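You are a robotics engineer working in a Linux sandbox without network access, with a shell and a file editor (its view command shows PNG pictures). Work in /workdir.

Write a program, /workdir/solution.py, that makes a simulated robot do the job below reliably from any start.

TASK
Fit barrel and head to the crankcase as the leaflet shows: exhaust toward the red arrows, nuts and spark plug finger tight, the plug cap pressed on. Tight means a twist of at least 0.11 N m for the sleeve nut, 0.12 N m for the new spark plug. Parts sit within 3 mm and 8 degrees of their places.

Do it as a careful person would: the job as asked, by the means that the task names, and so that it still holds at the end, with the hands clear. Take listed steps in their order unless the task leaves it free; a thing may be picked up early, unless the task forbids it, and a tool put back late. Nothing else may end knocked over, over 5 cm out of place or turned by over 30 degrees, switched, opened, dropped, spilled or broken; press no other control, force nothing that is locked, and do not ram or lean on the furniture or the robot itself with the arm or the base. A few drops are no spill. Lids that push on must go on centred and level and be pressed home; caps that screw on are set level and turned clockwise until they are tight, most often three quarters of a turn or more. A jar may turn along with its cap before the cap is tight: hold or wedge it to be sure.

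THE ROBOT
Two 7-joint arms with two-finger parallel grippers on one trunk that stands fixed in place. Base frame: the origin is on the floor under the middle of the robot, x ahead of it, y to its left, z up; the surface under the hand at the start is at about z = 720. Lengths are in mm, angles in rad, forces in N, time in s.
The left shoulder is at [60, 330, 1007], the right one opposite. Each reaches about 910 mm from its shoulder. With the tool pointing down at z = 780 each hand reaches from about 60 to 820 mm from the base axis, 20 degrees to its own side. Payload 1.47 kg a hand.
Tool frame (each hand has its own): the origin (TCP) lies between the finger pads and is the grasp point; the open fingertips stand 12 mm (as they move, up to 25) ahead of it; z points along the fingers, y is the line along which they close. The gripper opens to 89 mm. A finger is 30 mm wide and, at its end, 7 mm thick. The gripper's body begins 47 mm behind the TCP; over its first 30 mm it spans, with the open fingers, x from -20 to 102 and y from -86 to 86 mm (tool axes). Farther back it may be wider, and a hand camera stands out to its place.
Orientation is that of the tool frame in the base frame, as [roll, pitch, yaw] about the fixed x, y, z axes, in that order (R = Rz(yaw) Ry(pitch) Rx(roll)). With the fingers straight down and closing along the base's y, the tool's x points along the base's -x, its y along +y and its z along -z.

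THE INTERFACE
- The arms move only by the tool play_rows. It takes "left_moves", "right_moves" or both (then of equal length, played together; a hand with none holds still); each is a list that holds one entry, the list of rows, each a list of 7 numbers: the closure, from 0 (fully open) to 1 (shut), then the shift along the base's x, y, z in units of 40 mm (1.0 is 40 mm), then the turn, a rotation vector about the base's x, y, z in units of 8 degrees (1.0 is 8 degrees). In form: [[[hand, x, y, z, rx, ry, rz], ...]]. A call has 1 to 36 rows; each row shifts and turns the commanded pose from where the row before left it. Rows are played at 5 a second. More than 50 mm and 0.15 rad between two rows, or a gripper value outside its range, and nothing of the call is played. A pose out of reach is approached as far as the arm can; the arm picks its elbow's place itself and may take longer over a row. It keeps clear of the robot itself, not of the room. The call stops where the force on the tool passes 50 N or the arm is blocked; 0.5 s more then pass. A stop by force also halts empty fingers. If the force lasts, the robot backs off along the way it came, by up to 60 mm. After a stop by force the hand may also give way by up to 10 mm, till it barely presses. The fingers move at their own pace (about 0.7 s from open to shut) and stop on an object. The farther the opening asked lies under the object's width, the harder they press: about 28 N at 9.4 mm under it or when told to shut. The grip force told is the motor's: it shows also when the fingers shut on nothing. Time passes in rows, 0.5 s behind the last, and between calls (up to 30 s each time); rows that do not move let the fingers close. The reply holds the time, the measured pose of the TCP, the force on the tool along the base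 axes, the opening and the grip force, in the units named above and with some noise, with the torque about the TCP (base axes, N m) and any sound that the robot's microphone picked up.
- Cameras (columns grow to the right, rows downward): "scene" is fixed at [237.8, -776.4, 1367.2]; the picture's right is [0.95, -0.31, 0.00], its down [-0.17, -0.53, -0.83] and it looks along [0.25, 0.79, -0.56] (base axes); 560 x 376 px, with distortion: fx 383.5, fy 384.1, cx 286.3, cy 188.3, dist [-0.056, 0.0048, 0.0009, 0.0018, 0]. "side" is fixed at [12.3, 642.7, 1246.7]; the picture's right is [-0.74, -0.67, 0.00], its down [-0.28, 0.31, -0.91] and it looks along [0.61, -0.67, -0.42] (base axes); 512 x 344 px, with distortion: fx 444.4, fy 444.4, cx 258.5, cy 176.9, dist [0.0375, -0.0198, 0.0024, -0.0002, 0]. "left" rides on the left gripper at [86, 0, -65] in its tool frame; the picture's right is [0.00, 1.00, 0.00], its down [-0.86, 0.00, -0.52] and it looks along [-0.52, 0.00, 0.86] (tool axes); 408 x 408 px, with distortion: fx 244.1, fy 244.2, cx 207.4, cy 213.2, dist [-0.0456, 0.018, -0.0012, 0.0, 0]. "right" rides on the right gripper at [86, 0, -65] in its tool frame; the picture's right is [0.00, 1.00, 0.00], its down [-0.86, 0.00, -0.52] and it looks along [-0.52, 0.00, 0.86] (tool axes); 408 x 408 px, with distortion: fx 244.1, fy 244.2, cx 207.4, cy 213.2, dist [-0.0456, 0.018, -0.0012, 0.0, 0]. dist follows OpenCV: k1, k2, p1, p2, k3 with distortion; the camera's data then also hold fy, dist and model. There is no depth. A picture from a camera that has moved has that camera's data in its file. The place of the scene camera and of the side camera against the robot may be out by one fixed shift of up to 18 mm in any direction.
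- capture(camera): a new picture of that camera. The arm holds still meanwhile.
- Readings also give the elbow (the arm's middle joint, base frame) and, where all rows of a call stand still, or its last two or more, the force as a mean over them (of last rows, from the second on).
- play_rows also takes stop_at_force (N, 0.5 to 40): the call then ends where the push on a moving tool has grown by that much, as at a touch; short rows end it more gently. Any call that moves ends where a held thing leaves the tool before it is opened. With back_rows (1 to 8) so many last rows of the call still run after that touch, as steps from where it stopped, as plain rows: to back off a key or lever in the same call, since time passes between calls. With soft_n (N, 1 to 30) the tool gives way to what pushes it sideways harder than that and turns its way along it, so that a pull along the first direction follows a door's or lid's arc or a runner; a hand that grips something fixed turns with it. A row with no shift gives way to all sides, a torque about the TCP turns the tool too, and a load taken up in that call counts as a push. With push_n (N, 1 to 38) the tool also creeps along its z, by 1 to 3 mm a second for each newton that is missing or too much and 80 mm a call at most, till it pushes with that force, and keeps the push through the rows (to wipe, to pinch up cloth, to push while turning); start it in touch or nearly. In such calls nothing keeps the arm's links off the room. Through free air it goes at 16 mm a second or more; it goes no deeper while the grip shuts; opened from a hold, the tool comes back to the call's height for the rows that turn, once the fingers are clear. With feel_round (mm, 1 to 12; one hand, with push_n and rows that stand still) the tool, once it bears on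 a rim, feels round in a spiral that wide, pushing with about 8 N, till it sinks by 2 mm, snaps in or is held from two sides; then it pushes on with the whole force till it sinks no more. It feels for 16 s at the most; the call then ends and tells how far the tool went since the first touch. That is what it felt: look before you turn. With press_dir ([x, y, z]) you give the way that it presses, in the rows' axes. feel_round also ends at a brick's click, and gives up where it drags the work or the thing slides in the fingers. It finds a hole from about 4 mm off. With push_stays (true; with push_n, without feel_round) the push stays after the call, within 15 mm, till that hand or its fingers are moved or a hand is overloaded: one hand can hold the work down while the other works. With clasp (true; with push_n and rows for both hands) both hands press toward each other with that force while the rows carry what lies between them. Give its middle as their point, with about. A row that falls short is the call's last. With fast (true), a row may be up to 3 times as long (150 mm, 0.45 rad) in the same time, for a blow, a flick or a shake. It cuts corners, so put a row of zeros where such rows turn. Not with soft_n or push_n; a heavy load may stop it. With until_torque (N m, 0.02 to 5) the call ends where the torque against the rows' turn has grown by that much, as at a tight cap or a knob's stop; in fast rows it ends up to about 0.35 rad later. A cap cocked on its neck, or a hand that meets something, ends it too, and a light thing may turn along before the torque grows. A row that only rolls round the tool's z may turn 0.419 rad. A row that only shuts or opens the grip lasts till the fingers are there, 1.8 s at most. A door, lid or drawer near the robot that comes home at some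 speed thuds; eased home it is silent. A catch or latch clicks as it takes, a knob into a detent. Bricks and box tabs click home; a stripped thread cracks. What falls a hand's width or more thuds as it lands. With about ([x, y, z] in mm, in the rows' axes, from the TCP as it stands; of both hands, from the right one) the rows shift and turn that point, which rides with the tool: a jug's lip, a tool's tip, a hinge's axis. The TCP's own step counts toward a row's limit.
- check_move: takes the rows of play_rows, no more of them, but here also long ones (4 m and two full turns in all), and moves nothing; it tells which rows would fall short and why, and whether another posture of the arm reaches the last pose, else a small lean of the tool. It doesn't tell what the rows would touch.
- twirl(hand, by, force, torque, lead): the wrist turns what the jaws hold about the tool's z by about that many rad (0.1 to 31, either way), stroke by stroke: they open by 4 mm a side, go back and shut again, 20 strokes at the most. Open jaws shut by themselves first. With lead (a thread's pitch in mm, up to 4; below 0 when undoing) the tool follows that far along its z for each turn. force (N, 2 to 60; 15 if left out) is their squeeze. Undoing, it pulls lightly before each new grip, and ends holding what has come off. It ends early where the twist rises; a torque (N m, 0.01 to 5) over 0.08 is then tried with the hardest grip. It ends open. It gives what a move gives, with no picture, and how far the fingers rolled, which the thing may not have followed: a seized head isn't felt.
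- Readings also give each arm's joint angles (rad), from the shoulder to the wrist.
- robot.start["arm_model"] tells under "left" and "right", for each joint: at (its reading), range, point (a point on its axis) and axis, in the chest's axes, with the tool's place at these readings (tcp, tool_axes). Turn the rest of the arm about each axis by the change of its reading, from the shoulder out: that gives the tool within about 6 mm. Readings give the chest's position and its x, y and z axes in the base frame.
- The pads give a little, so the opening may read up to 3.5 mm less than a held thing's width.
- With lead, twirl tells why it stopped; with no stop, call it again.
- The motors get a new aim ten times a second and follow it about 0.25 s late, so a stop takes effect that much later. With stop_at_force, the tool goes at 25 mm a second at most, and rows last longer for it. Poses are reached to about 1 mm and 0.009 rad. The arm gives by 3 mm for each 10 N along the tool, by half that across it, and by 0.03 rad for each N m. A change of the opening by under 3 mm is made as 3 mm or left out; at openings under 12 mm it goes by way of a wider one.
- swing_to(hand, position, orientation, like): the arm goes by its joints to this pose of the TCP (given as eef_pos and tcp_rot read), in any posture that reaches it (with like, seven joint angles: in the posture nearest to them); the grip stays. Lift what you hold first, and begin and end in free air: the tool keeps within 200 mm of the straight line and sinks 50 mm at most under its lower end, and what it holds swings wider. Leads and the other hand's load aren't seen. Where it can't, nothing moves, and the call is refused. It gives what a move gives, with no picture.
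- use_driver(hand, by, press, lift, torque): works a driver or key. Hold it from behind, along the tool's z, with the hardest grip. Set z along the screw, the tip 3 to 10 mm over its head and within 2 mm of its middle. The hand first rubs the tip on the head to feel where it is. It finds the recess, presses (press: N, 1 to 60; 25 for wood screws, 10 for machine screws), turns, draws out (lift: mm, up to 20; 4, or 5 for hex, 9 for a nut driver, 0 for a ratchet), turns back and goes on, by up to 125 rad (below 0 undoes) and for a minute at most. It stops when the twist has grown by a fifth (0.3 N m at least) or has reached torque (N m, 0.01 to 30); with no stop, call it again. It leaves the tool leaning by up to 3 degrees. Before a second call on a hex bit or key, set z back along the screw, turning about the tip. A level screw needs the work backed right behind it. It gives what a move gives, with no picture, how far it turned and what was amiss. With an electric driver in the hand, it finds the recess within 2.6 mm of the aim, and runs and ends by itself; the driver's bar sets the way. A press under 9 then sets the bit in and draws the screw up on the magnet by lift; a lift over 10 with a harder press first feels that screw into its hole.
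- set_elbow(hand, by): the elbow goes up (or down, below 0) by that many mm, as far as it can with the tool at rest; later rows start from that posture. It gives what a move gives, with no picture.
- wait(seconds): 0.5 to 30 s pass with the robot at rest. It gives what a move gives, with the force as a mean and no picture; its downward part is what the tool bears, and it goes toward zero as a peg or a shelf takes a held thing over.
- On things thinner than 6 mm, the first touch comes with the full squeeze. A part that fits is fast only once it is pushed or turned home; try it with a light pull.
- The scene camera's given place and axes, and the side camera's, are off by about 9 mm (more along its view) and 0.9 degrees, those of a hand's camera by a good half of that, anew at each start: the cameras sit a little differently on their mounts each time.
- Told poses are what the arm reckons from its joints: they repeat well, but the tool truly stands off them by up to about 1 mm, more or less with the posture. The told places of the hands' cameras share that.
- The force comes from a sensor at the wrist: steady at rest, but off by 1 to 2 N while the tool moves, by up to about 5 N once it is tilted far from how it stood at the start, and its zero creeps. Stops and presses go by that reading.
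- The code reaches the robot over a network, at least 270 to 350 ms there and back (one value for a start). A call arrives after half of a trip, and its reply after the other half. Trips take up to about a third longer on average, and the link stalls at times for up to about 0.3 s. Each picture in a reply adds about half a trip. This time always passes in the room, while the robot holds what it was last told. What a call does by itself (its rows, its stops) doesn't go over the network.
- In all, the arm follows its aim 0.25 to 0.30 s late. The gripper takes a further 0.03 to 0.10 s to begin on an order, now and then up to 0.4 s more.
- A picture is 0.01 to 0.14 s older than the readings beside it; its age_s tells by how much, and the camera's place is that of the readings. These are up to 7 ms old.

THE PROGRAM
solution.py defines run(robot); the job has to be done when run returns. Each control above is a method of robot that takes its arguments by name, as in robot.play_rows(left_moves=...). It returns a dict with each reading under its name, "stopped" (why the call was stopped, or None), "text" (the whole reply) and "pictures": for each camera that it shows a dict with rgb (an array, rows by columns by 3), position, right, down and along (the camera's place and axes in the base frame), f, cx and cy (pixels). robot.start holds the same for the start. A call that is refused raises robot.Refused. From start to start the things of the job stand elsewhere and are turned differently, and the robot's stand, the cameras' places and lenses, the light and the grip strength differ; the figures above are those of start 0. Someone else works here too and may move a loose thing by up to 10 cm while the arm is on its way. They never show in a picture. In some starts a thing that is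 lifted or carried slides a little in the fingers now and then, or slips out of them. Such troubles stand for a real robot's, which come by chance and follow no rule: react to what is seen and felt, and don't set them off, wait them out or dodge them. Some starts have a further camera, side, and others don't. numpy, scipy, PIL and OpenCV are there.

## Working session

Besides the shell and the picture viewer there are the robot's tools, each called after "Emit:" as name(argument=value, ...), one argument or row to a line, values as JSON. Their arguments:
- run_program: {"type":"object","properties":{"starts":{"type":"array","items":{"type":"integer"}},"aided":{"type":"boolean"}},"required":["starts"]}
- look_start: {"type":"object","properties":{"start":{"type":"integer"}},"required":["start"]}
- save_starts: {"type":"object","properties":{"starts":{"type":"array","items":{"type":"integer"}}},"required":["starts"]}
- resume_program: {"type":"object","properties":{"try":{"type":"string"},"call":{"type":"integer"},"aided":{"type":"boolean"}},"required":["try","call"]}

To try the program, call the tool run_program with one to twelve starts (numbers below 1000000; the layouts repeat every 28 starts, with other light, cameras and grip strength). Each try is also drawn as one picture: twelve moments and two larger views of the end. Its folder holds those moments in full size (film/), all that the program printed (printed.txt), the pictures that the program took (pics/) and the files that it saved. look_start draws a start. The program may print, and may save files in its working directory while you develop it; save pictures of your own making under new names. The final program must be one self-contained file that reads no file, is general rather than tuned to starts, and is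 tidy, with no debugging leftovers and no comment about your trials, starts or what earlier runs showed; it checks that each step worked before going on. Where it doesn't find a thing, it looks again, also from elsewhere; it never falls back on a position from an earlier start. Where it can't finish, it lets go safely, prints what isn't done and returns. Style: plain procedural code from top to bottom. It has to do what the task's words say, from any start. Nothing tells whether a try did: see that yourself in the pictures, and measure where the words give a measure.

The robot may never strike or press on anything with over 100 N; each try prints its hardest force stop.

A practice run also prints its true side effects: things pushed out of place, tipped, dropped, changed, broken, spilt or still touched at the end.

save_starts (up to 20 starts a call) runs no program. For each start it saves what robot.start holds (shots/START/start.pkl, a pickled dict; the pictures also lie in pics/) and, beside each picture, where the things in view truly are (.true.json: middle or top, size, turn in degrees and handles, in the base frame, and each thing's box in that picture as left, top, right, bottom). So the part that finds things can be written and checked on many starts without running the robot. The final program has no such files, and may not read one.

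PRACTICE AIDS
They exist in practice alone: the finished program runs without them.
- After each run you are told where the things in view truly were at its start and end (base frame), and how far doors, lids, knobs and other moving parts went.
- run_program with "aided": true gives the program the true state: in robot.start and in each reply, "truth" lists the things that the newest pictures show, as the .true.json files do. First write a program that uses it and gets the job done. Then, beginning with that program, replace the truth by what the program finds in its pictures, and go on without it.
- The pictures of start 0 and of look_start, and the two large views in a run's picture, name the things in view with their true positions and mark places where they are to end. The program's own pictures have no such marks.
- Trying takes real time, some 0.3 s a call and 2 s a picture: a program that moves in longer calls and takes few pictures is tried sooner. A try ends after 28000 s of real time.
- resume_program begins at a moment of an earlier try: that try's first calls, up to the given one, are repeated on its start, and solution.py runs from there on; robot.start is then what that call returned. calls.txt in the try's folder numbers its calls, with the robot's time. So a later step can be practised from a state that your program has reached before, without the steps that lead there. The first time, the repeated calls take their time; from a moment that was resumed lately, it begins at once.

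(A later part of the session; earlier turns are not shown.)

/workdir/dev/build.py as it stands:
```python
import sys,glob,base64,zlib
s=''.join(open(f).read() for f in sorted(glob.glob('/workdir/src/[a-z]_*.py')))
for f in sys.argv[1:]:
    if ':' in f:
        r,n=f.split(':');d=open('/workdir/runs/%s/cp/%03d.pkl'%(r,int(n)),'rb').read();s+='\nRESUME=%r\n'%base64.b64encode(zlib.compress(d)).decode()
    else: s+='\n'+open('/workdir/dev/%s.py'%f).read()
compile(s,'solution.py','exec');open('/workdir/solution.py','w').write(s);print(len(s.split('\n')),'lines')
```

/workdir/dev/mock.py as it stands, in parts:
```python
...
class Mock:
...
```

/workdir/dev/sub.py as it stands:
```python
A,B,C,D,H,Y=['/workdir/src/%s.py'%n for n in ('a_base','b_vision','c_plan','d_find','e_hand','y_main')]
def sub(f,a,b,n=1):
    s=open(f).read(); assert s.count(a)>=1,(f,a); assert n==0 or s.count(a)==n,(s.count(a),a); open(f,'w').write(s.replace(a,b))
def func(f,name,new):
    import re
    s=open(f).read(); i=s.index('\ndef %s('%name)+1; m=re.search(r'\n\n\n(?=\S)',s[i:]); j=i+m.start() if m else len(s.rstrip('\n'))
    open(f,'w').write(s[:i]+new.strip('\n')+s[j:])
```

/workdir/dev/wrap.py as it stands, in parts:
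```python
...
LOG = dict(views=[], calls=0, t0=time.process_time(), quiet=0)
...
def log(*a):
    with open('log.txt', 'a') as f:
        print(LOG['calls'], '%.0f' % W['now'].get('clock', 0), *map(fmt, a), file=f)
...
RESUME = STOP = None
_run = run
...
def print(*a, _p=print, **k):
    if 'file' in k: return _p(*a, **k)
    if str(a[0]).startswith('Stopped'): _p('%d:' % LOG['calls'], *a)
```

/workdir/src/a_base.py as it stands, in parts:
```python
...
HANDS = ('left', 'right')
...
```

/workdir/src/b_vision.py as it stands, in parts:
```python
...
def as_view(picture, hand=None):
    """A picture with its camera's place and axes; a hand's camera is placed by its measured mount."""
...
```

Emit:
run_program(
  starts=[29,30,31,32,38,39,40,42,43,49,51,53],
  aided=true,
)

```text
start 29: the program crashed; ended at 1 s after 1 calls; force stops 0; side effects: none; picture: runs/025_start29/film.png
truly, at the start (base frame, mm): base gasket middle [463.0, 510.0, 745.0], turned -90.0 degrees; cylinder barrel middle [311.0, 635.0, 773.0], turned 177.0 degrees; head gasket middle [463.0, 625.0, 745.0], turned -90.0 degrees; finned head middle [243.0, 342.0, 751.0], turned 12.0 degrees; washer middle [463.0, 165.0, 743.0], turned -90.0 degrees; washer middle [463.0, 115.0, 743.0], turned -90.0 degrees; washer middle [463.0, 65.0, 743.0], turned -90.0 degrees; washer middle [463.0, 15.0, 743.0], turned -90.0 degrees; sleeve nut middle [246.0, 9.0, 739.0], turned 25.0 degrees; sleeve nut middle [546.0, 304.0, 737.0], turned 2.0 degrees; sleeve nut middle [386.0, -9.0, 739.0], turned 12.0 degrees; sleeve nut middle [433.0, 169.0, 739.0], turned -2.0 degrees; new spark plug middle [536.0, 71.0, 735.0], turned -8.0 degrees; plug cap middle [297.0, 6.0, 742.0], turned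 74.0 degrees; leaflet middle [642.0, 515.0, 995.0], turned -90.0 degrees; hammer middle [686.0, 123.0, 861.0], turned -93.0 degrees
truly, at the end (base frame, mm): base gasket middle [463.0, 510.0, 745.0], turned -90.0 degrees; cylinder barrel middle [311.0, 635.0, 773.0], turned 177.0 degrees; head gasket middle [463.0, 625.0, 745.0], turned -90.0 degrees; finned head middle [243.0, 342.0, 751.0], turned 12.0 degrees; washer middle [463.0, 165.0, 743.0], turned -90.0 degrees; washer middle [463.0, 115.0, 743.0], turned -90.0 degrees; washer middle [463.0, 65.0, 743.0], turned -90.0 degrees; washer middle [463.0, 15.0, 743.0], turned -90.0 degrees; sleeve nut middle [246.0, 9.0, 739.0], turned 25.0 degrees; sleeve nut middle [546.0, 304.0, 737.0], turned 2.0 degrees; sleeve nut middle [386.0, -9.0, 739.0], turned 12.0 degrees; sleeve nut middle [433.0, 169.0, 739.0], turned -2.0 degrees; new spark plug middle [536.0, 71.0, 735.0], turned -8.0 degrees; plug cap middle [297.0, 6.0, 742.0], turned 74.0 degrees; leaflet middle [642.0, 515.0, 995.0], turned -90.0 degrees; hammer middle [686.0, 123.0, 861.0], turned -93.0 degrees
Traceback (most recent call last):
  File "solution.py", line 1819, in run
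    if not RESUME: return _run(robot)
                          ~~~~^^^^^^^
  File "solution.py", line 1740, in run
    look_round()
    ~~~~~~~~~~^^
  File "solution.py", line 1695, in look_round
    find_engine()
    ~~~~~~~~~~~^^
  File "solution.py", line 1098, in find_engine
    place_engine(*spot_engine())
                  ~~~~~~~~~~~^^
  File "solution.py", line 1057, in spot_engine
    views = [look(camera) for camera in W['robot'].start['pictures']]
             ~~~~^^^^^^^^
  File "solution.py", line 1764, in look
    r = W['robot'].capture(camera=camera); v = as_view(r['pictures'][camera], camera); LOG['calls'] += 1
                                               ~~~~~~~^^^^^^^^^^^^^^^^^^^^^^^^^^^^^^^
  File "solution.py", line 445, in as_view
    view['tool'], view['width'] = pose(hand), opening(hand)
                                  ~~~~^^^^^^
  File "solution.py", line 271, in pose
    return np.array(now[hand + '_eef_pos'], float), Rotation.from_euler('xyz', now[hand + '_tcp_rot']).as_matrix()
                    ~~~^^^^^^^^^^^^^^^^^^^
KeyError: 'scene_eef_pos'

start 30: the program crashed; ended at 1 s after 1 calls; force stops 0; side effects: none; picture: runs/025_start30/film.png
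truly, at the start (base frame, mm): base gasket middle [563.0, 210.0, 745.0], turned -90.0 degrees; cylinder barrel middle [426.0, 205.0, 773.0], turned -90.0 degrees; head gasket middle [563.0, 325.0, 745.0], turned -90.0 degrees; finned head middle [396.0, 325.0, 751.0], turned -153.0 degrees; washer middle [563.0, -135.0, 743.0], turned -90.0 degrees; washer middle [563.0, -185.0, 743.0], turned -90.0 degrees; washer middle [563.0, -235.0, 743.0], turned -90.0 degrees; washer middle [563.0, -285.0, 743.0], turned -90.0 degrees; sleeve nut middle [466.0, -130.0, 739.0], turned 145.0 degrees; sleeve nut middle [608.0, -11.0, 739.0], turned 50.0 degrees; sleeve nut middle [421.0, -279.0, 739.0], turned -104.0 degrees; sleeve nut middle [460.0, -329.0, 739.0], turned 137.0 degrees; new spark plug middle [390.0, -73.0, 742.0], turned 103.0 degrees; plug cap middle [353.0, -204.0, 742.0], turned -116.0 degrees; leaflet middle [742.0, 215.0, 995.0], turned -90.0 degrees; crankcase middle [493.0, 25.0, 835.0], turned -90.0 degrees
truly, at the end (base frame, mm): base gasket middle [563.0, 210.0, 745.0], turned -90.0 degrees; cylinder barrel middle [426.0, 205.0, 773.0], turned -90.0 degrees; head gasket middle [563.0, 325.0, 745.0], turned -90.0 degrees; finned head middle [396.0, 325.0, 751.0], turned -153.0 degrees; washer middle [563.0, -135.0, 743.0], turned -90.0 degrees; washer middle [563.0, -185.0, 743.0], turned -90.0 degrees; washer middle [563.0, -235.0, 743.0], turned -90.0 degrees; washer middle [563.0, -285.0, 743.0], turned -90.0 degrees; sleeve nut middle [466.0, -130.0, 739.0], turned 145.0 degrees; sleeve nut middle [608.0, -11.0, 739.0], turned 50.0 degrees; sleeve nut middle [421.0, -279.0, 739.0], turned -104.0 degrees; sleeve nut middle [460.0, -329.0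, 739.0], turned 137.0 degrees; new spark plug middle [390.0, -73.0, 742.0], turned 103.0 degrees; plug cap middle [353.0, -204.0, 742.0], turned -116.0 degrees; leaflet middle [742.0, 215.0, 995.0], turned -90.0 degrees; crankcase middle [493.0, 25.0, 835.0], turned -90.0 degrees
Traceback (most recent call last):
  File "solution.py", line 1819, in run
    if not RESUME: return _run(robot)
                          ~~~~^^^^^^^
  File "solution.py", line 1740, in run
    look_round()
    ~~~~~~~~~~^^
  File "solution.py", line 1695, in look_round
    find_engine()
    ~~~~~~~~~~~^^
  File "solution.py", line 1098, in find_engine
    place_engine(*spot_engine())
                  ~~~~~~~~~~~^^
  File "solution.py", line 1057, in spot_engine
    views = [look(camera) for camera in W['robot'].start['pictures']]
             ~~~~^^^^^^^^
  File "solution.py", line 1764, in look
    r = W['robot'].capture(camera=camera); v = as_view(r['pictures'][camera], camera); LOG['calls'] += 1
                                               ~~~~~~~^^^^^^^^^^^^^^^^^^^^^^^^^^^^^^^
  File "solution.py", line 445, in as_view
    view['tool'], view['width'] = pose(hand), opening(hand)
                                  ~~~~^^^^^^
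  File "solution.py", line 271, in pose
    return np.array(now[hand + '_eef_pos'], float), Rotation.from_euler('xyz', now[hand + '_tcp_rot']).as_matrix()
                    ~~~^^^^^^^^^^^^^^^^^^^
KeyError: 'scene_eef_pos'

start 31: the program crashed; ended at 1 s after 1 calls; force stops 0; side effects: none; picture: runs/025_start31/film.png
truly, at the start (base frame, mm): base gasket middle [763.0, 160.0, 745.0], turned -90.0 degrees; cylinder barrel middle [626.0, 155.0, 773.0], turned -90.0 degrees; head gasket middle [763.0, 275.0, 745.0], turned -90.0 degrees; finned head middle [659.0, 329.0, 751.0], turned 90.0 degrees; washer middle [763.0, -185.0, 743.0], turned -90.0 degrees; washer middle [763.0, -235.0, 743.0], turned -90.0 degrees; washer middle [763.0, -285.0, 743.0], turned -90.0 degrees; washer middle [763.0, -335.0, 743.0], turned -90.0 degrees; sleeve nut middle [857.0, -29.0, 727.0], turned 7.0 degrees; sleeve nut middle [747.0, -404.0, 739.0], turned -53.0 degrees; sleeve nut middle [654.0, -340.0, 739.0], turned -132.0 degrees; sleeve nut middle [562.0, -235.0, 739.0], turned -6.0 degrees; new spark plug middle [556.0, 8.0, 742.0], turned -123.0 degrees; plug cap middle [634.0, -156.0, 742.0], turned -61.0 degrees
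truly, at the end (base frame, mm): base gasket middle [763.0, 160.0, 745.0], turned -90.0 degrees; cylinder barrel middle [626.0, 155.0, 773.0], turned -90.0 degrees; head gasket middle [763.0, 275.0, 745.0], turned -90.0 degrees; finned head middle [659.0, 329.0, 751.0], turned 90.0 degrees; washer middle [763.0, -185.0, 743.0], turned -90.0 degrees; washer middle [763.0, -235.0, 743.0], turned -90.0 degrees; washer middle [763.0, -285.0, 743.0], turned -90.0 degrees; washer middle [763.0, -335.0, 743.0], turned -90.0 degrees; sleeve nut middle [857.0, -29.0, 727.0], turned 7.0 degrees; sleeve nut middle [747.0, -404.0, 739.0], turned -53.0 degrees; sleeve nut middle [654.0, -340.0, 739.0], turned -132.0 degrees; sleeve nut middle [562.0, -235.0, 739.0], turned -6.0 degrees; new spark plug middle [556.0, 8.0, 742.0], turned -123.0 degrees; plug cap middle [634.0, -156.0, 742.0], turned -61.0 degrees
Traceback (most recent call last):
  File "solution.py", line 1819, in run
    if not RESUME: return _run(robot)
                          ~~~~^^^^^^^
  File "solution.py", line 1740, in run
    look_round()
    ~~~~~~~~~~^^
  File "solution.py", line 1695, in look_round
    find_engine()
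    ~~~~~~~~~~~^^
  File "solution.py", line 1098, in find_engine
    place_engine(*spot_engine())
                  ~~~~~~~~~~~^^
  File "solution.py", line 1057, in spot_engine
    views = [look(camera) for camera in W['robot'].start['pictures']]
             ~~~~^^^^^^^^
  File "solution.py", line 1764, in look
    r = W['robot'].capture(camera=camera); v = as_view(r['pictures'][camera], camera); LOG['calls'] += 1
                                               ~~~~~~~^^^^^^^^^^^^^^^^^^^^^^^^^^^^^^^
  File "solution.py", line 445, in as_view
    view['tool'], view['width'] = pose(hand), opening(hand)
                                  ~~~~^^^^^^
  File "solution.py", line 271, in pose
    return np.array(now[hand + '_eef_pos'], float), Rotation.from_euler('xyz', now[hand + '_tcp_rot']).as_matrix()
                    ~~~^^^^^^^^^^^^^^^^^^^
KeyError: 'scene_eef_pos'

start 32: the program crashed; ended at 0 s after 1 calls; force stops 0; side effects: none; picture: runs/025_start32/film.png
truly, at the start (base frame, mm): base gasket middle [763.0, 210.0, 745.0], turned -90.0 degrees; cylinder barrel middle [553.0, 157.0, 773.0], turned 4.0 degrees; head gasket middle [763.0, 325.0, 745.0], turned -90.0 degrees; finned head middle [601.0, 364.0, 751.0], turned -16.0 degrees; washer middle [763.0, -185.0, 743.0], turned -90.0 degrees; washer middle [763.0, -235.0, 743.0], turned -90.0 degrees; washer middle [763.0, -285.0, 743.0], turned -90.0 degrees; sleeve nut middle [575.0, -314.0, 739.0], turned -31.0 degrees; sleeve nut middle [571.0, -140.0, 739.0], turned 20.0 degrees; sleeve nut middle [838.0, -187.0, 734.0], turned 0.0 degrees; sleeve nut middle [667.0, -129.0, 739.0], turned 146.0 degrees; new spark plug middle [558.0, 35.0, 742.0], turned -153.0 degrees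; plug cap middle [690.0, -250.0, 742.0], turned 59.0 degrees; clutch cover middle [656.0, -667.0, 740.0], turned -90.0 degrees
truly, at the end (base frame, mm): base gasket middle [763.0, 210.0, 745.0], turned -90.0 degrees; cylinder barrel middle [553.0, 157.0, 773.0], turned 4.0 degrees; head gasket middle [763.0, 325.0, 745.0], turned -90.0 degrees; finned head middle [601.0, 364.0, 751.0], turned -16.0 degrees; washer middle [763.0, -185.0, 743.0], turned -90.0 degrees; washer middle [763.0, -235.0, 743.0], turned -90.0 degrees; washer middle [763.0, -285.0, 743.0], turned -90.0 degrees; sleeve nut middle [575.0, -314.0, 739.0], turned -31.0 degrees; sleeve nut middle [571.0, -140.0, 739.0], turned 20.0 degrees; sleeve nut middle [838.0, -187.0, 734.0], turned 0.0 degrees; sleeve nut middle [667.0, -129.0, 739.0], turned 146.0 degrees; new spark plug middle [558.0, 35.0, 742.0], turned -153.0 degrees; plug cap middle [690.0, -250.0, 742.0], turned 59.0 degrees; clutch cover middle [656.0, -667.0, 740.0], turned -90.0 degrees
Traceback (most recent call last):
  File "solution.py", line 1819, in run
    if not RESUME: return _run(robot)
                          ~~~~^^^^^^^
  File "solution.py", line 1740, in run
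    look_round()
    ~~~~~~~~~~^^
  File "solution.py", line 1695, in look_round
    find_engine()
    ~~~~~~~~~~~^^
  File "solution.py", line 1098, in find_engine
    place_engine(*spot_engine())
                  ~~~~~~~~~~~^^
  File "solution.py", line 1057, in spot_engine
    views = [look(camera) for camera in W['robot'].start['pictures']]
             ~~~~^^^^^^^^
  File "solution.py", line 1764, in look
    r = W['robot'].capture(camera=camera); v = as_view(r['pictures'][camera], camera); LOG['calls'] += 1
                                               ~~~~~~~^^^^^^^^^^^^^^^^^^^^^^^^^^^^^^^
  File "solution.py", line 445, in as_view
    view['tool'], view['width'] = pose(hand), opening(hand)
                                  ~~~~^^^^^^
  File "solution.py", line 271, in pose
    return np.array(now[hand + '_eef_pos'], float), Rotation.from_euler('xyz', now[hand + '_tcp_rot']).as_matrix()
                    ~~~^^^^^^^^^^^^^^^^^^^
KeyError: 'scene_eef_pos'

start 38: the program crashed; ended at 1 s after 1 calls; force stops 0; side effects: none; picture: runs/025_start38/film.png
truly, at the start (base frame, mm): base gasket middle [663.0, 160.0, 745.0], turned -90.0 degrees; cylinder barrel middle [526.0, 155.0, 773.0], turned -90.0 degrees; head gasket middle [663.0, 275.0, 745.0], turned -90.0 degrees; finned head middle [480.0, 292.0, 751.0], turned 170.0 degrees; washer middle [663.0, -185.0, 743.0], turned -90.0 degrees; washer middle [663.0, -235.0, 743.0], turned -90.0 degrees; washer middle [663.0, -285.0, 743.0], turned -90.0 degrees; washer middle [663.0, -335.0, 743.0], turned -90.0 degrees; sleeve nut middle [734.0, 32.0, 736.0], turned 1.0 degrees; sleeve nut middle [691.0, -28.0, 739.0], turned -18.0 degrees; sleeve nut middle [476.0, -362.0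, 739.0], turned -30.0 degrees; sleeve nut middle [523.0, -343.0, 739.0], turned -87.0 degrees; new spark plug middle [449.0, -251.0, 742.0], turned -152.0 degrees; plug cap middle [464.0, -142.0, 742.0], turned -178.0 degrees; crankcase middle [593.0, -25.0, 835.0], turned -90.0 degrees; engine board middle [563.0, -25.0, 734.0], turned -90.0 degrees
truly, at the end (base frame, mm): base gasket middle [663.0, 160.0, 745.0], turned -90.0 degrees; cylinder barrel middle [526.0, 155.0, 773.0], turned -90.0 degrees; head gasket middle [663.0, 275.0, 745.0], turned -90.0 degrees; finned head middle [480.0, 292.0, 751.0], turned 170.0 degrees; washer middle [663.0, -185.0, 743.0], turned -90.0 degrees; washer middle [663.0, -235.0, 743.0], turned -90.0 degrees; washer middle [663.0, -285.0, 743.0], turned -90.0 degrees; washer middle [663.0, -335.0, 743.0], turned -90.0 degrees; sleeve nut middle [734.0, 32.0, 736.0], turned 1.0 degrees; sleeve nut middle [691.0, -28.0, 739.0], turned -18.0 degrees; sleeve nut middle [476.0, -362.0, 739.0], turned -30.0 degrees; sleeve nut middle [523.0, -343.0, 739.0], turned -87.0 degrees; new spark plug middle [449.0, -251.0, 742.0], turned -152.0 degrees; plug cap middle [464.0, -142.0, 742.0], turned -178.0 degrees; crankcase middle [593.0, -25.0, 835.0], turned -90.0 degrees; engine board middle [563.0, -25.0, 734.0], turned -90.0 degrees
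Traceback (most recent call last):
  File "solution.py", line 1819, in run
    if not RESUME: return _run(robot)
                          ~~~~^^^^^^^
  File "solution.py", line 1740, in run
    look_round()
    ~~~~~~~~~~^^
  File "solution.py", line 1695, in look_round
    find_engine()
    ~~~~~~~~~~~^^
  File "solution.py", line 1098, in find_engine
    place_engine(*spot_engine())
                  ~~~~~~~~~~~^^
  File "solution.py", line 1057, in spot_engine
    views = [look(camera) for camera in W['robot'].start['pictures']]
             ~~~~^^^^^^^^
  File "solution.py", line 1764, in look
    r = W['robot'].capture(camera=camera); v = as_view(r['pictures'][camera], camera); LOG['calls'] += 1
                                               ~~~~~~~^^^^^^^^^^^^^^^^^^^^^^^^^^^^^^^
  File "solution.py", line 445, in as_view
    view['tool'], view['width'] = pose(hand), opening(hand)
                                  ~~~~^^^^^^
  File "solution.py", line 271, in pose
    return np.array(now[hand + '_eef_pos'], float), Rotation.from_euler('xyz', now[hand + '_tcp_rot']).as_matrix()
                    ~~~^^^^^^^^^^^^^^^^^^^
KeyError: 'scene_eef_pos'

start 39: the program crashed; ended at 1 s after 1 calls; force stops 0; side effects: none; picture: runs/025_start39/film.png
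truly, at the start (base frame, mm): base gasket middle [713.0, 160.0, 745.0], turned -90.0 degrees; cylinder barrel middle [565.0, 153.0, 773.0], turned -108.0 degrees; head gasket middle [713.0, 275.0, 745.0], turned -90.0 degrees; finned head middle [550.0, 327.0, 751.0], turned 121.0 degrees; washer middle [713.0, -185.0, 743.0], turned -90.0 degrees; washer middle [713.0, -235.0, 743.0], turned -90.0 degrees; washer middle [713.0, -285.0, 743.0], turned -90.0 degrees; washer middle [713.0, -335.0, 743.0], turned -90.0 degrees; sleeve nut middle [506.0, -211.0, 739.0], turned -131.0 degrees; sleeve nut middle [716.0, -373.0, 739.0], turned 179.0 degrees; sleeve nut middle [572.0, -147.0, 739.0], turned 3.0 degrees; sleeve nut middle [611.0, -181.0, 739.0], turned -35.0 degrees; new spark plug middle [539.0, -37.0, 744.0], turned -131.0 degrees; plug cap middle [614.0, -351.0, 742.0], turned -140.0 degrees
truly, at the end (base frame, mm): base gasket middle [713.0, 160.0, 745.0], turned -90.0 degrees; cylinder barrel middle [565.0, 153.0, 773.0], turned -108.0 degrees; head gasket middle [713.0, 275.0, 745.0], turned -90.0 degrees; finned head middle [550.0, 327.0, 751.0], turned 121.0 degrees; washer middle [713.0, -185.0, 743.0], turned -90.0 degrees; washer middle [713.0, -235.0, 743.0], turned -90.0 degrees; washer middle [713.0, -285.0, 743.0], turned -90.0 degrees; washer middle [713.0, -335.0, 743.0], turned -90.0 degrees; sleeve nut middle [506.0, -211.0, 739.0], turned -131.0 degrees; sleeve nut middle [716.0, -373.0, 739.0], turned 179.0 degrees; sleeve nut middle [572.0, -147.0, 739.0], turned 3.0 degrees; sleeve nut middle [611.0, -181.0, 739.0], turned -35.0 degrees; new spark plug middle [539.0, -37.0, 744.0], turned -131.0 degrees; plug cap middle [614.0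, -351.0, 742.0], turned -140.0 degrees
Traceback (most recent call last):
  File "solution.py", line 1819, in run
    if not RESUME: return _run(robot)
                          ~~~~^^^^^^^
  File "solution.py", line 1740, in run
    look_round()
    ~~~~~~~~~~^^
  File "solution.py", line 1695, in look_round
    find_engine()
    ~~~~~~~~~~~^^
  File "solution.py", line 1098, in find_engine
    place_engine(*spot_engine())
                  ~~~~~~~~~~~^^
  File "solution.py", line 1057, in spot_engine
    views = [look(camera) for camera in W['robot'].start['pictures']]
             ~~~~^^^^^^^^
  File "solution.py", line 1764, in look
    r = W['robot'].capture(camera=camera); v = as_view(r['pictures'][camera], camera); LOG['calls'] += 1
                                               ~~~~~~~^^^^^^^^^^^^^^^^^^^^^^^^^^^^^^^
  File "solution.py", line 445, in as_view
    view['tool'], view['width'] = pose(hand), opening(hand)
                                  ~~~~^^^^^^
  File "solution.py", line 271, in pose
    return np.array(now[hand + '_eef_pos'], float), Rotation.from_euler('xyz', now[hand + '_tcp_rot']).as_matrix()
                    ~~~^^^^^^^^^^^^^^^^^^^
KeyError: 'scene_eef_pos'

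start 40: the program crashed; ended at 1 s after 1 calls; force stops 0; side effects: none; picture: runs/025_start40/film.png
truly, at the start (base frame, mm): base gasket middle [563.0, 210.0, 745.0], turned -90.0 degrees; cylinder barrel middle [400.0, 202.0, 773.0], turned 176.0 degrees; head gasket middle [563.0, 325.0, 745.0], turned -90.0 degrees; finned head middle [359.0, 335.0, 751.0], turned -156.0 degrees; washer middle [563.0, -135.0, 743.0], turned -90.0 degrees; washer middle [563.0, -185.0, 743.0], turned -90.0 degrees; washer middle [563.0, -235.0, 743.0], turned -90.0 degrees; washer middle [563.0, -285.0, 743.0], turned -90.0 degrees; sleeve nut middle [381.0, 47.0, 739.0], turned 109.0 degrees; sleeve nut middle [435.0, -258.0, 739.0], turned -88.0 degrees; sleeve nut middle [355.0, -134.0, 739.0], turned 15.0 degrees; sleeve nut middle [382.0, -302.0, 739.0], turned -63.0 degrees; new spark plug middle [393.0, -247.0, 742.0], turned -146.0 degrees; plug cap middle [598.0, 6.0, 742.0], turned 122.0 degrees; crankcase middle [493.0, 25.0, 835.0], turned -90.0 degrees; leaflet middle [725.0, 219.0, 995.0], turned -89.0 degrees
truly, at the end (base frame, mm): base gasket middle [563.0, 210.0, 745.0], turned -90.0 degrees; cylinder barrel middle [400.0, 202.0, 773.0], turned 176.0 degrees; head gasket middle [563.0, 325.0, 745.0], turned -90.0 degrees; finned head middle [359.0, 335.0, 751.0], turned -156.0 degrees; washer middle [563.0, -135.0, 743.0], turned -90.0 degrees; washer middle [563.0, -185.0, 743.0], turned -90.0 degrees; washer middle [563.0, -235.0, 743.0], turned -90.0 degrees; washer middle [563.0, -285.0, 743.0], turned -90.0 degrees; sleeve nut middle [381.0, 47.0, 739.0], turned 109.0 degrees; sleeve nut middle [435.0, -258.0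, 739.0], turned -88.0 degrees; sleeve nut middle [355.0, -134.0, 739.0], turned 15.0 degrees; sleeve nut middle [382.0, -302.0, 739.0], turned -63.0 degrees; new spark plug middle [393.0, -247.0, 742.0], turned -146.0 degrees; plug cap middle [598.0, 6.0, 742.0], turned 122.0 degrees; crankcase middle [493.0, 25.0, 835.0], turned -90.0 degrees; leaflet middle [725.0, 219.0, 995.0], turned -89.0 degrees
Traceback (most recent call last):
  File "solution.py", line 1819, in run
    if not RESUME: return _run(robot)
                          ~~~~^^^^^^^
  File "solution.py", line 1740, in run
    look_round()
    ~~~~~~~~~~^^
  File "solution.py", line 1695, in look_round
    find_engine()
    ~~~~~~~~~~~^^
  File "solution.py", line 1098, in find_engine
    place_engine(*spot_engine())
                  ~~~~~~~~~~~^^
  File "solution.py", line 1057, in spot_engine
    views = [look(camera) for camera in W['robot'].start['pictures']]
             ~~~~^^^^^^^^
  File "solution.py", line 1764, in look
    r = W['robot'].capture(camera=camera); v = as_view(r['pictures'][camera], camera); LOG['calls'] += 1
                                               ~~~~~~~^^^^^^^^^^^^^^^^^^^^^^^^^^^^^^^
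  File "solution.py", line 445, in as_view
    view['tool'], view['width'] = pose(hand), opening(hand)
                                  ~~~~^^^^^^
  File "solution.py", line 271, in pose
    return np.array(now[hand + '_eef_pos'], float), Rotation.from_euler('xyz', now[hand + '_tcp_rot']).as_matrix()
                    ~~~^^^^^^^^^^^^^^^^^^^
KeyError: 'scene_eef_pos'

start 42: the program crashed; ended at 1 s after 1 calls; force stops 0; side effects: none; picture: runs/025_start42/film.png
truly, at the start (base frame, mm): base gasket middle [613.0, 260.0, 745.0], turned -90.0 degrees; cylinder barrel middle [408.0, 265.0, 773.0], turned 74.0 degrees; head gasket middle [613.0, 375.0, 745.0], turned -90.0 degrees; finned head middle [511.0, 422.0, 751.0], turned -176.0 degrees; washer middle [613.0, -85.0, 743.0], turned -90.0 degrees; washer middle [613.0, -135.0, 743.0], turned -90.0 degrees; washer middle [613.0, -185.0, 743.0], turned -90.0 degrees; washer middle [613.0, -235.0, 743.0], turned -90.0 degrees; sleeve nut middle [552.0, -196.0, 739.0], turned -79.0 degrees; sleeve nut middle [484.0, -151.0, 739.0], turned 90.0 degrees; sleeve nut middle [696.0, -31.0, 727.0], turned -22.0 degrees; sleeve nut middle [641.0, -278.0, 739.0], turned 64.0 degrees; new spark plug middle [611.0, -326.0, 731.0], turned -91.0 degrees; plug cap middle [565.0, -269.0, 742.0], turned 62.0 degrees; crankcase middle [543.0, 75.0, 835.0], turned -90.0 degrees
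truly, at the end (base frame, mm): base gasket middle [613.0, 260.0, 745.0], turned -90.0 degrees; cylinder barrel middle [408.0, 265.0, 773.0], turned 74.0 degrees; head gasket middle [613.0, 375.0, 745.0], turned -90.0 degrees; finned head middle [511.0, 422.0, 751.0], turned -176.0 degrees; washer middle [613.0, -85.0, 743.0], turned -90.0 degrees; washer middle [613.0, -135.0, 743.0], turned -90.0 degrees; washer middle [613.0, -185.0, 743.0], turned -90.0 degrees; washer middle [613.0, -235.0, 743.0], turned -90.0 degrees; sleeve nut middle [552.0, -196.0, 739.0], turned -79.0 degrees; sleeve nut middle [484.0, -151.0, 739.0], turned 90.0 degrees; sleeve nut middle [696.0, -31.0, 727.0], turned -22.0 degrees; sleeve nut middle [641.0, -278.0, 739.0], turned 64.0 degrees; new spark plug middle [611.0, -326.0, 731.0], turned -91.0 degrees; plug cap middle [565.0, -269.0, 742.0], turned 62.0 degrees; crankcase middle [543.0, 75.0, 835.0], turned -90.0 degrees
Traceback (most recent call last):
  File "solution.py", line 1819, in run
    if not RESUME: return _run(robot)
                          ~~~~^^^^^^^
  File "solution.py", line 1740, in run
    look_round()
    ~~~~~~~~~~^^
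  File "solution.py", line 1695, in look_round
    find_engine()
    ~~~~~~~~~~~^^
  File "solution.py", line 1098, in find_engine
    place_engine(*spot_engine())
                  ~~~~~~~~~~~^^
  File "solution.py", line 1057, in spot_engine
    views = [look(camera) for camera in W['robot'].start['pictures']]
             ~~~~^^^^^^^^
  File "solution.py", line 1764, in look
    r = W['robot'].capture(camera=camera); v = as_view(r['pictures'][camera], camera); LOG['calls'] += 1
                                               ~~~~~~~^^^^^^^^^^^^^^^^^^^^^^^^^^^^^^^
  File "solution.py", line 445, in as_view
    view['tool'], view['width'] = pose(hand), opening(hand)
                                  ~~~~^^^^^^
  File "solution.py", line 271, in pose
    return np.array(now[hand + '_eef_pos'], float), Rotation.from_euler('xyz', now[hand + '_tcp_rot']).as_matrix()
                    ~~~^^^^^^^^^^^^^^^^^^^
KeyError: 'scene_eef_pos'

start 43: the program crashed; ended at 1 s after 1 calls; force stops 0; side effects: none; picture: runs/025_start43/film.png
truly, at the start (base frame, mm): base gasket middle [763.0, 210.0, 745.0], turned -90.0 degrees; cylinder barrel middle [607.0, 237.0, 773.0], turned -32.0 degrees; head gasket middle [763.0, 325.0, 745.0], turned -90.0 degrees; finned head middle [662.0, 390.0, 751.0], turned 88.0 degrees; washer middle [763.0, -185.0, 743.0], turned -90.0 degrees; washer middle [763.0, -235.0, 743.0], turned -90.0 degrees; washer middle [763.0, -285.0, 743.0], turned -90.0 degrees; sleeve nut middle [733.0, -100.0, 739.0], turned -48.0 degrees; sleeve nut middle [823.0, -193.0, 739.0], turned 33.0 degrees; sleeve nut middle [763.0, -357.0, 739.0], turned 56.0 degrees; sleeve nut middle [741.0, -320.0, 739.0], turned 72.0 degrees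; new spark plug middle [552.0, 37.0, 742.0], turned 92.0 degrees; plug cap middle [591.0, -136.0, 742.0], turned 53.0 degrees; clutch cover middle [656.0, -667.0, 740.0], turned -90.0 degrees
truly, at the end (base frame, mm): base gasket middle [763.0, 210.0, 745.0], turned -90.0 degrees; cylinder barrel middle [607.0, 237.0, 773.0], turned -32.0 degrees; head gasket middle [763.0, 325.0, 745.0], turned -90.0 degrees; finned head middle [662.0, 390.0, 751.0], turned 88.0 degrees; washer middle [763.0, -185.0, 743.0], turned -90.0 degrees; washer middle [763.0, -235.0, 743.0], turned -90.0 degrees; washer middle [763.0, -285.0, 743.0], turned -90.0 degrees; sleeve nut middle [733.0, -100.0, 739.0], turned -48.0 degrees; sleeve nut middle [823.0, -193.0, 739.0], turned 33.0 degrees; sleeve nut middle [763.0, -357.0, 739.0], turned 56.0 degrees; sleeve nut middle [741.0, -320.0, 739.0], turned 72.0 degrees; new spark plug middle [552.0, 37.0, 742.0], turned 92.0 degrees; plug cap middle [591.0, -136.0, 742.0], turned 53.0 degrees; clutch cover middle [656.0, -667.0, 740.0], turned -90.0 degrees
Traceback (most recent call last):
  File "solution.py", line 1819, in run
    if not RESUME: return _run(robot)
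                          ~~~~^^^^^^^
  File "solution.py", line 1740, in run
    look_round()
    ~~~~~~~~~~^^
  File "solution.py", line 1695, in look_round
    find_engine()
    ~~~~~~~~~~~^^
  File "solution.py", line 1098, in find_engine
    place_engine(*spot_engine())
                  ~~~~~~~~~~~^^
  File "solution.py", line 1057, in spot_engine
    views = [look(camera) for camera in W['robot'].start['pictures']]
             ~~~~^^^^^^^^
  File "solution.py", line 1764, in look
    r = W['robot'].capture(camera=camera); v = as_view(r['pictures'][camera], camera); LOG['calls'] += 1
                                               ~~~~~~~^^^^^^^^^^^^^^^^^^^^^^^^^^^^^^^
  File "solution.py", line 445, in as_view
    view['tool'], view['width'] = pose(hand), opening(hand)
                                  ~~~~^^^^^^
  File "solution.py", line 271, in pose
    return np.array(now[hand + '_eef_pos'], float), Rotation.from_euler('xyz', now[hand + '_tcp_rot']).as_matrix()
                    ~~~^^^^^^^^^^^^^^^^^^^
KeyError: 'scene_eef_pos'

start 49: the program crashed; ended at 0 s after 1 calls; force stops 0; side effects: none; picture: runs/025_start49/film.png
truly, at the start (base frame, mm): base gasket middle [563.0, 210.0, 745.0], turned -90.0 degrees; cylinder barrel middle [426.0, 205.0, 773.0], turned -90.0 degrees; head gasket middle [563.0, 325.0, 745.0], turned -90.0 degrees; finned head middle [383.0, 395.0, 751.0], turned 1.0 degrees; washer middle [563.0, -135.0, 743.0], turned -90.0 degrees; washer middle [563.0, -185.0, 743.0], turned -90.0 degrees; washer middle [563.0, -235.0, 743.0], turned -90.0 degrees; washer middle [563.0, -285.0, 743.0], turned -90.0 degrees; sleeve nut middle [591.0, -351.0, 739.0], turned 110.0 degrees; sleeve nut middle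 [363.0, -307.0, 739.0], turned 133.0 degrees; sleeve nut middle [363.0, -119.0, 739.0], turned 1.0 degrees; sleeve nut middle [635.0, -43.0, 736.0], turned -2.0 degrees; new spark plug middle [364.0, 107.0, 742.0], turned 171.0 degrees; plug cap middle [334.0, 53.0, 742.0], turned -40.0 degrees; crankcase middle [493.0, 25.0, 835.0], turned -90.0 degrees; leaflet middle [735.0, 225.0, 995.0], turned -92.0 degrees
truly, at the end (base frame, mm): base gasket middle [563.0, 210.0, 745.0], turned -90.0 degrees; cylinder barrel middle [426.0, 205.0, 773.0], turned -90.0 degrees; head gasket middle [563.0, 325.0, 745.0], turned -90.0 degrees; finned head middle [383.0, 395.0, 751.0], turned 1.0 degrees; washer middle [563.0, -135.0, 743.0], turned -90.0 degrees; washer middle [563.0, -185.0, 743.0], turned -90.0 degrees; washer middle [563.0, -235.0, 743.0], turned -90.0 degrees; washer middle [563.0, -285.0, 743.0], turned -90.0 degrees; sleeve nut middle [591.0, -351.0, 739.0], turned 110.0 degrees; sleeve nut middle [363.0, -307.0, 739.0], turned 133.0 degrees; sleeve nut middle [363.0, -119.0, 739.0], turned 1.0 degrees; sleeve nut middle [635.0, -43.0, 736.0], turned -2.0 degrees; new spark plug middle [364.0, 107.0, 742.0], turned 171.0 degrees; plug cap middle [334.0, 53.0, 742.0], turned -40.0 degrees; crankcase middle [493.0, 25.0, 835.0], turned -90.0 degrees; leaflet middle [735.0, 225.0, 995.0], turned -92.0 degrees
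Traceback (most recent call last):
  File "solution.py", line 1819, in run
    if not RESUME: return _run(robot)
                          ~~~~^^^^^^^
  File "solution.py", line 1740, in run
    look_round()
    ~~~~~~~~~~^^
  File "solution.py", line 1695, in look_round
    find_engine()
    ~~~~~~~~~~~^^
  File "solution.py", line 1098, in find_engine
    place_engine(*spot_engine())
                  ~~~~~~~~~~~^^
  File "solution.py", line 1057, in spot_engine
    views = [look(camera) for camera in W['robot'].start['pictures']]
             ~~~~^^^^^^^^
  File "solution.py", line 1764, in look
    r = W['robot'].capture(camera=camera); v = as_view(r['pictures'][camera], camera); LOG['calls'] += 1
                                               ~~~~~~~^^^^^^^^^^^^^^^^^^^^^^^^^^^^^^^
  File "solution.py", line 445, in as_view
    view['tool'], view['width'] = pose(hand), opening(hand)
                                  ~~~~^^^^^^
  File "solution.py", line 271, in pose
    return np.array(now[hand + '_eef_pos'], float), Rotation.from_euler('xyz', now[hand + '_tcp_rot']).as_matrix()
                    ~~~^^^^^^^^^^^^^^^^^^^
KeyError: 'scene_eef_pos'

start 51: the program crashed; ended at 1 s after 1 calls; force stops 0; side effects: none; picture: runs/025_start51/film.png
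truly, at the start (base frame, mm): base gasket middle [563.0, 110.0, 745.0], turned -90.0 degrees; cylinder barrel middle [381.0, 111.0, 773.0], turned -49.0 degrees; head gasket middle [563.0, 225.0, 745.0], turned -90.0 degrees; finned head middle [449.0, 287.0, 751.0], turned 75.0 degrees; washer middle [563.0, -235.0, 743.0], turned -90.0 degrees; washer middle [563.0, -285.0, 743.0], turned -90.0 degrees; washer middle [563.0, -335.0, 743.0], turned -90.0 degrees; washer middle [563.0, -385.0, 743.0], turned -90.0 degrees; sleeve nut middle [619.0, -354.0, 739.0], turned 7.0 degrees; sleeve nut middle [596.0, -68.0, 739.0], turned 43.0 degrees; sleeve nut middle [393.0, -422.0, 739.0], turned -173.0 degrees; sleeve nut middle [379.0, -225.0, 739.0], turned 128.0 degrees; new spark plug middle [609.0, -26.0, 742.0], turned -26.0 degrees; plug cap middle [623.0, -248.0, 742.0], turned 126.0 degrees; leaflet middle [727.0, 126.0, 995.0], turned -91.0 degrees; crankcase middle [493.0, -75.0, 835.0], turned -90.0 degrees
truly, at the end (base frame, mm): base gasket middle [563.0, 110.0, 745.0], turned -90.0 degrees; cylinder barrel middle [381.0, 111.0, 773.0], turned -49.0 degrees; head gasket middle [563.0, 225.0, 745.0], turned -90.0 degrees; finned head middle [449.0, 287.0, 751.0], turned 75.0 degrees; washer middle [563.0, -235.0, 743.0], turned -90.0 degrees; washer middle [563.0, -285.0, 743.0], turned -90.0 degrees; washer middle [563.0, -335.0, 743.0], turned -90.0 degrees; washer middle [563.0, -385.0, 743.0], turned -90.0 degrees; sleeve nut middle [619.0, -354.0, 739.0], turned 7.0 degrees; sleeve nut middle [596.0, -68.0, 739.0], turned 43.0 degrees; sleeve nut middle [393.0, -422.0, 739.0], turned -173.0 degrees; sleeve nut middle [379.0, -225.0, 739.0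], turned 128.0 degrees; new spark plug middle [609.0, -26.0, 742.0], turned -26.0 degrees; plug cap middle [623.0, -248.0, 742.0], turned 126.0 degrees; leaflet middle [727.0, 126.0, 995.0], turned -91.0 degrees; crankcase middle [493.0, -75.0, 835.0], turned -90.0 degrees
Traceback (most recent call last):
  File "solution.py", line 1819, in run
    if not RESUME: return _run(robot)
                          ~~~~^^^^^^^
  File "solution.py", line 1740, in run
    look_round()
    ~~~~~~~~~~^^
  File "solution.py", line 1695, in look_round
    find_engine()
    ~~~~~~~~~~~^^
  File "solution.py", line 1098, in find_engine
    place_engine(*spot_engine())
                  ~~~~~~~~~~~^^
  File "solution.py", line 1057, in spot_engine
    views = [look(camera) for camera in W['robot'].start['pictures']]
             ~~~~^^^^^^^^
  File "solution.py", line 1764, in look
    r = W['robot'].capture(camera=camera); v = as_view(r['pictures'][camera], camera); LOG['calls'] += 1
                                               ~~~~~~~^^^^^^^^^^^^^^^^^^^^^^^^^^^^^^^
  File "solution.py", line 445, in as_view
    view['tool'], view['width'] = pose(hand), opening(hand)
                                  ~~~~^^^^^^
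  File "solution.py", line 271, in pose
    return np.array(now[hand + '_eef_pos'], float), Rotation.from_euler('xyz', now[hand + '_tcp_rot']).as_matrix()
                    ~~~^^^^^^^^^^^^^^^^^^^
KeyError: 'scene_eef_pos'

start 53: the program crashed; ended at 1 s after 1 calls; force stops 0; side effects: none; picture: runs/025_start53/film.png
truly, at the start (base frame, mm): base gasket middle [563.0, 210.0, 745.0], turned -90.0 degrees; cylinder barrel middle [432.0, 252.0, 773.0], turned -2.0 degrees; head gasket middle [563.0, 325.0, 745.0], turned -90.0 degrees; finned head middle [432.0, 387.0, 751.0], turned 159.0 degrees; washer middle [563.0, -135.0, 743.0], turned -90.0 degrees; washer middle [563.0, -185.0, 743.0], turned -90.0 degrees; washer middle [563.0, -235.0, 743.0], turned -90.0 degrees; washer middle [563.0, -285.0, 743.0], turned -90.0 degrees; sleeve nut middle [492.0, 152.0, 739.0], turned 21.0 degrees; sleeve nut middle [552.0, -374.0, 727.0], turned 75.0 degrees; sleeve nut middle [363.0, -59.0, 739.0], turned 160.0 degrees; sleeve nut middle [389.0, -284.0, 739.0], turned 78.0 degrees; new spark plug middle [336.0, 10.0, 742.0], turned 30.0 degrees; plug cap middle [514.0, -170.0, 742.0], turned 82.0 degrees; crankcase middle [493.0, 25.0, 835.0], turned -90.0 degrees; leaflet middle [742.0, 215.0, 995.0], turned -90.0 degrees
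truly, at the end (base frame, mm): base gasket middle [563.0, 210.0, 745.0], turned -90.0 degrees; cylinder barrel middle [432.0, 252.0, 773.0], turned -2.0 degrees; head gasket middle [563.0, 325.0, 745.0], turned -90.0 degrees; finned head middle [432.0, 387.0, 751.0], turned 159.0 degrees; washer middle [563.0, -135.0, 743.0], turned -90.0 degrees; washer middle [563.0, -185.0, 743.0], turned -90.0 degrees; washer middle [563.0, -235.0, 743.0], turned -90.0 degrees; washer middle [563.0, -285.0, 743.0], turned -90.0 degrees; sleeve nut middle [492.0, 152.0, 739.0], turned 21.0 degrees; sleeve nut middle [552.0, -374.0, 727.0], turned 75.0 degrees; sleeve nut middle [363.0, -59.0, 739.0], turned 160.0 degrees; sleeve nut middle [389.0, -284.0, 739.0], turned 78.0 degrees; new spark plug middle [336.0, 10.0, 742.0], turned 30.0 degrees; plug cap middle [514.0, -170.0, 742.0], turned 82.0 degrees; crankcase middle [493.0, 25.0, 835.0], turned -90.0 degrees; leaflet middle [742.0, 215.0, 995.0], turned -90.0 degrees
Traceback (most recent call last):
  File "solution.py", line 1819, in run
    if not RESUME: return _run(robot)
                          ~~~~^^^^^^^
  File "solution.py", line 1740, in run
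    look_round()
    ~~~~~~~~~~^^
  File "solution.py", line 1695, in look_round
    find_engine()
    ~~~~~~~~~~~^^
  File "solution.py", line 1098, in find_engine
    place_engine(*spot_engine())
                  ~~~~~~~~~~~^^
  File "solution.py", line 1057, in spot_engine
    views = [look(camera) for camera in W['robot'].start['pictures']]
             ~~~~^^^^^^^^
  File "solution.py", line 1764, in look
    r = W['robot'].capture(camera=camera); v = as_view(r['pictures'][camera], camera); LOG['calls'] += 1
                                               ~~~~~~~^^^^^^^^^^^^^^^^^^^^^^^^^^^^^^^
  File "solution.py", line 445, in as_view
    view['tool'], view['width'] = pose(hand), opening(hand)
                                  ~~~~^^^^^^
  File "solution.py", line 271, in pose
    return np.array(now[hand + '_eef_pos'], float), Rotation.from_euler('xyz', now[hand + '_tcp_rot']).as_matrix()
                    ~~~^^^^^^^^^^^^^^^^^^^
KeyError: 'scene_eef_pos'
```

```bash
cd /workdir; cat dev/mock.py; python - <<'EOF'
exec(open('/workdir/dev/sub.py').read())
sub('/workdir/dev/wrap.py',"v = as_view(r['pictures'][camera], camera); LOG","v = as_view(r['pictures'][camera], camera if camera in HANDS else None); LOG")
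sub('/workdir/dev/wrap.py',"""    if not RESUME: return _run(robot)
""","""    if not RESUME:
        try: return _run(robot)
        except Exception as e:
            log('CRASH', traceback.format_exc()); return print('Stopped by crash', repr(e)[:80])
""")
EOF
```

```text
"""kinematic stand-in for the robot: moves as told, pictures are blank"""
import numpy as np,pickle
class Mock:
    class Refused(Exception): pass
    def __init__(s,G,start):
        s.G=G;s.start=pickle.load(open('/workdir/shots/%d/start.pkl'%start,'rb'));s.r=dict(s.start);s.r['stopped']=None;s.r['text']='';s.n=0
    def put(s,h,q,p,R):
        s.r=dict(s.r);s.r[h+'_joint angles']=q.tolist();s.r[h+'_eef_pos']=p.tolist();s.r[h+'_tcp_rot']=s.G['Rotation'].from_matrix(R).as_euler('xyz').tolist();s.r['clock']+=2
    def swing_to(s,hand,position,orientation,like):
        G=s.G;p=np.array(position);R=G['Rotation'].from_euler('xyz',orientation).as_matrix();q,e=G['inverse'](hand,p[None],R[None],np.array(like),30)
        if e[0]>2: raise s.Refused('reach')
        s.put(hand,q[0],p,R);return s.r
    def play_rows(s,left_moves=None,right_moves=None,**k):
        G=s.G;h='left' if left_moves else 'right';rows=np.array((left_moves or right_moves)[0]);p,R=G['pose'](h);q=G['joints'](h)
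        for r in rows:
            roll=np.linalg.norm(np.cross(r[4:],R[:,2]))<.02
            if np.linalg.norm(r[1:4])>1.25 or np.radians(8*np.linalg.norm(r[4:]))>(.419 if roll else .15): raise s.Refused('row too long')
            p=p+40*r[1:4];R=G['Rotation'].from_rotvec(np.radians(8*r[4:])).as_matrix()@R;q,e=G['inverse'](h,p[None],R[None],q,30);q=q[0]
            if e[0]>2: print('mock: short by',e[0])
        s.put(h,q,p,R);s.r[h+'_gripper_width']=max(88.8*(1-rows[-1,0]),s.width(h));s.r[h+'_grip_force']=25*(s.width(h)>88.8*(1-rows[-1,0]));return s.r
    def width(s,h): return 0
    def wait(s,seconds): return s.r
    def capture(s,camera): return dict(s.r,pictures={camera:s.start['pictures'][camera]})
```

```bash
cd /workdir; cat > dev/smoke.py <<'EOF'
"""runs the built solution.py on the kinematic mock (pictures are those of the start): catches early crashes"""
import os,sys,tempfile
G={};exec(open('/workdir/solution.py').read(),G);exec(open('/workdir/dev/mock.py').read())
os.chdir(tempfile.mkdtemp());G['run'](Mock(G,0))
if os.path.exists('log.txt'): os.system("grep -E 'TROUBLE|CRASH|Error' log.txt | cut -c1-120 | tail -5; wc -l log.txt")
EOF
python dev/build.py wrap tw_press; time python dev/smoke.py
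```

```text
1835 lines
33 46 TROUBLE the left camera could not be measured calibrate<find_engine<look_round
64 88 TROUBLE the left camera could not be measured calibrate<find_engine<look_round
121 170 TROUBLE the right camera could not be measured calibrate<find_engine<look_round
121 170 TROUBLE the work was not found look_round
150 log.txt
121: Stopped: the work was not found. Not done: base gasket, barrel, head gasket, head, washer, washer, washer, washer, nut, nut, nut, nut, plug, cap.
real	0m20.689s
user	0m20.290s
sys	0m0.128s
```

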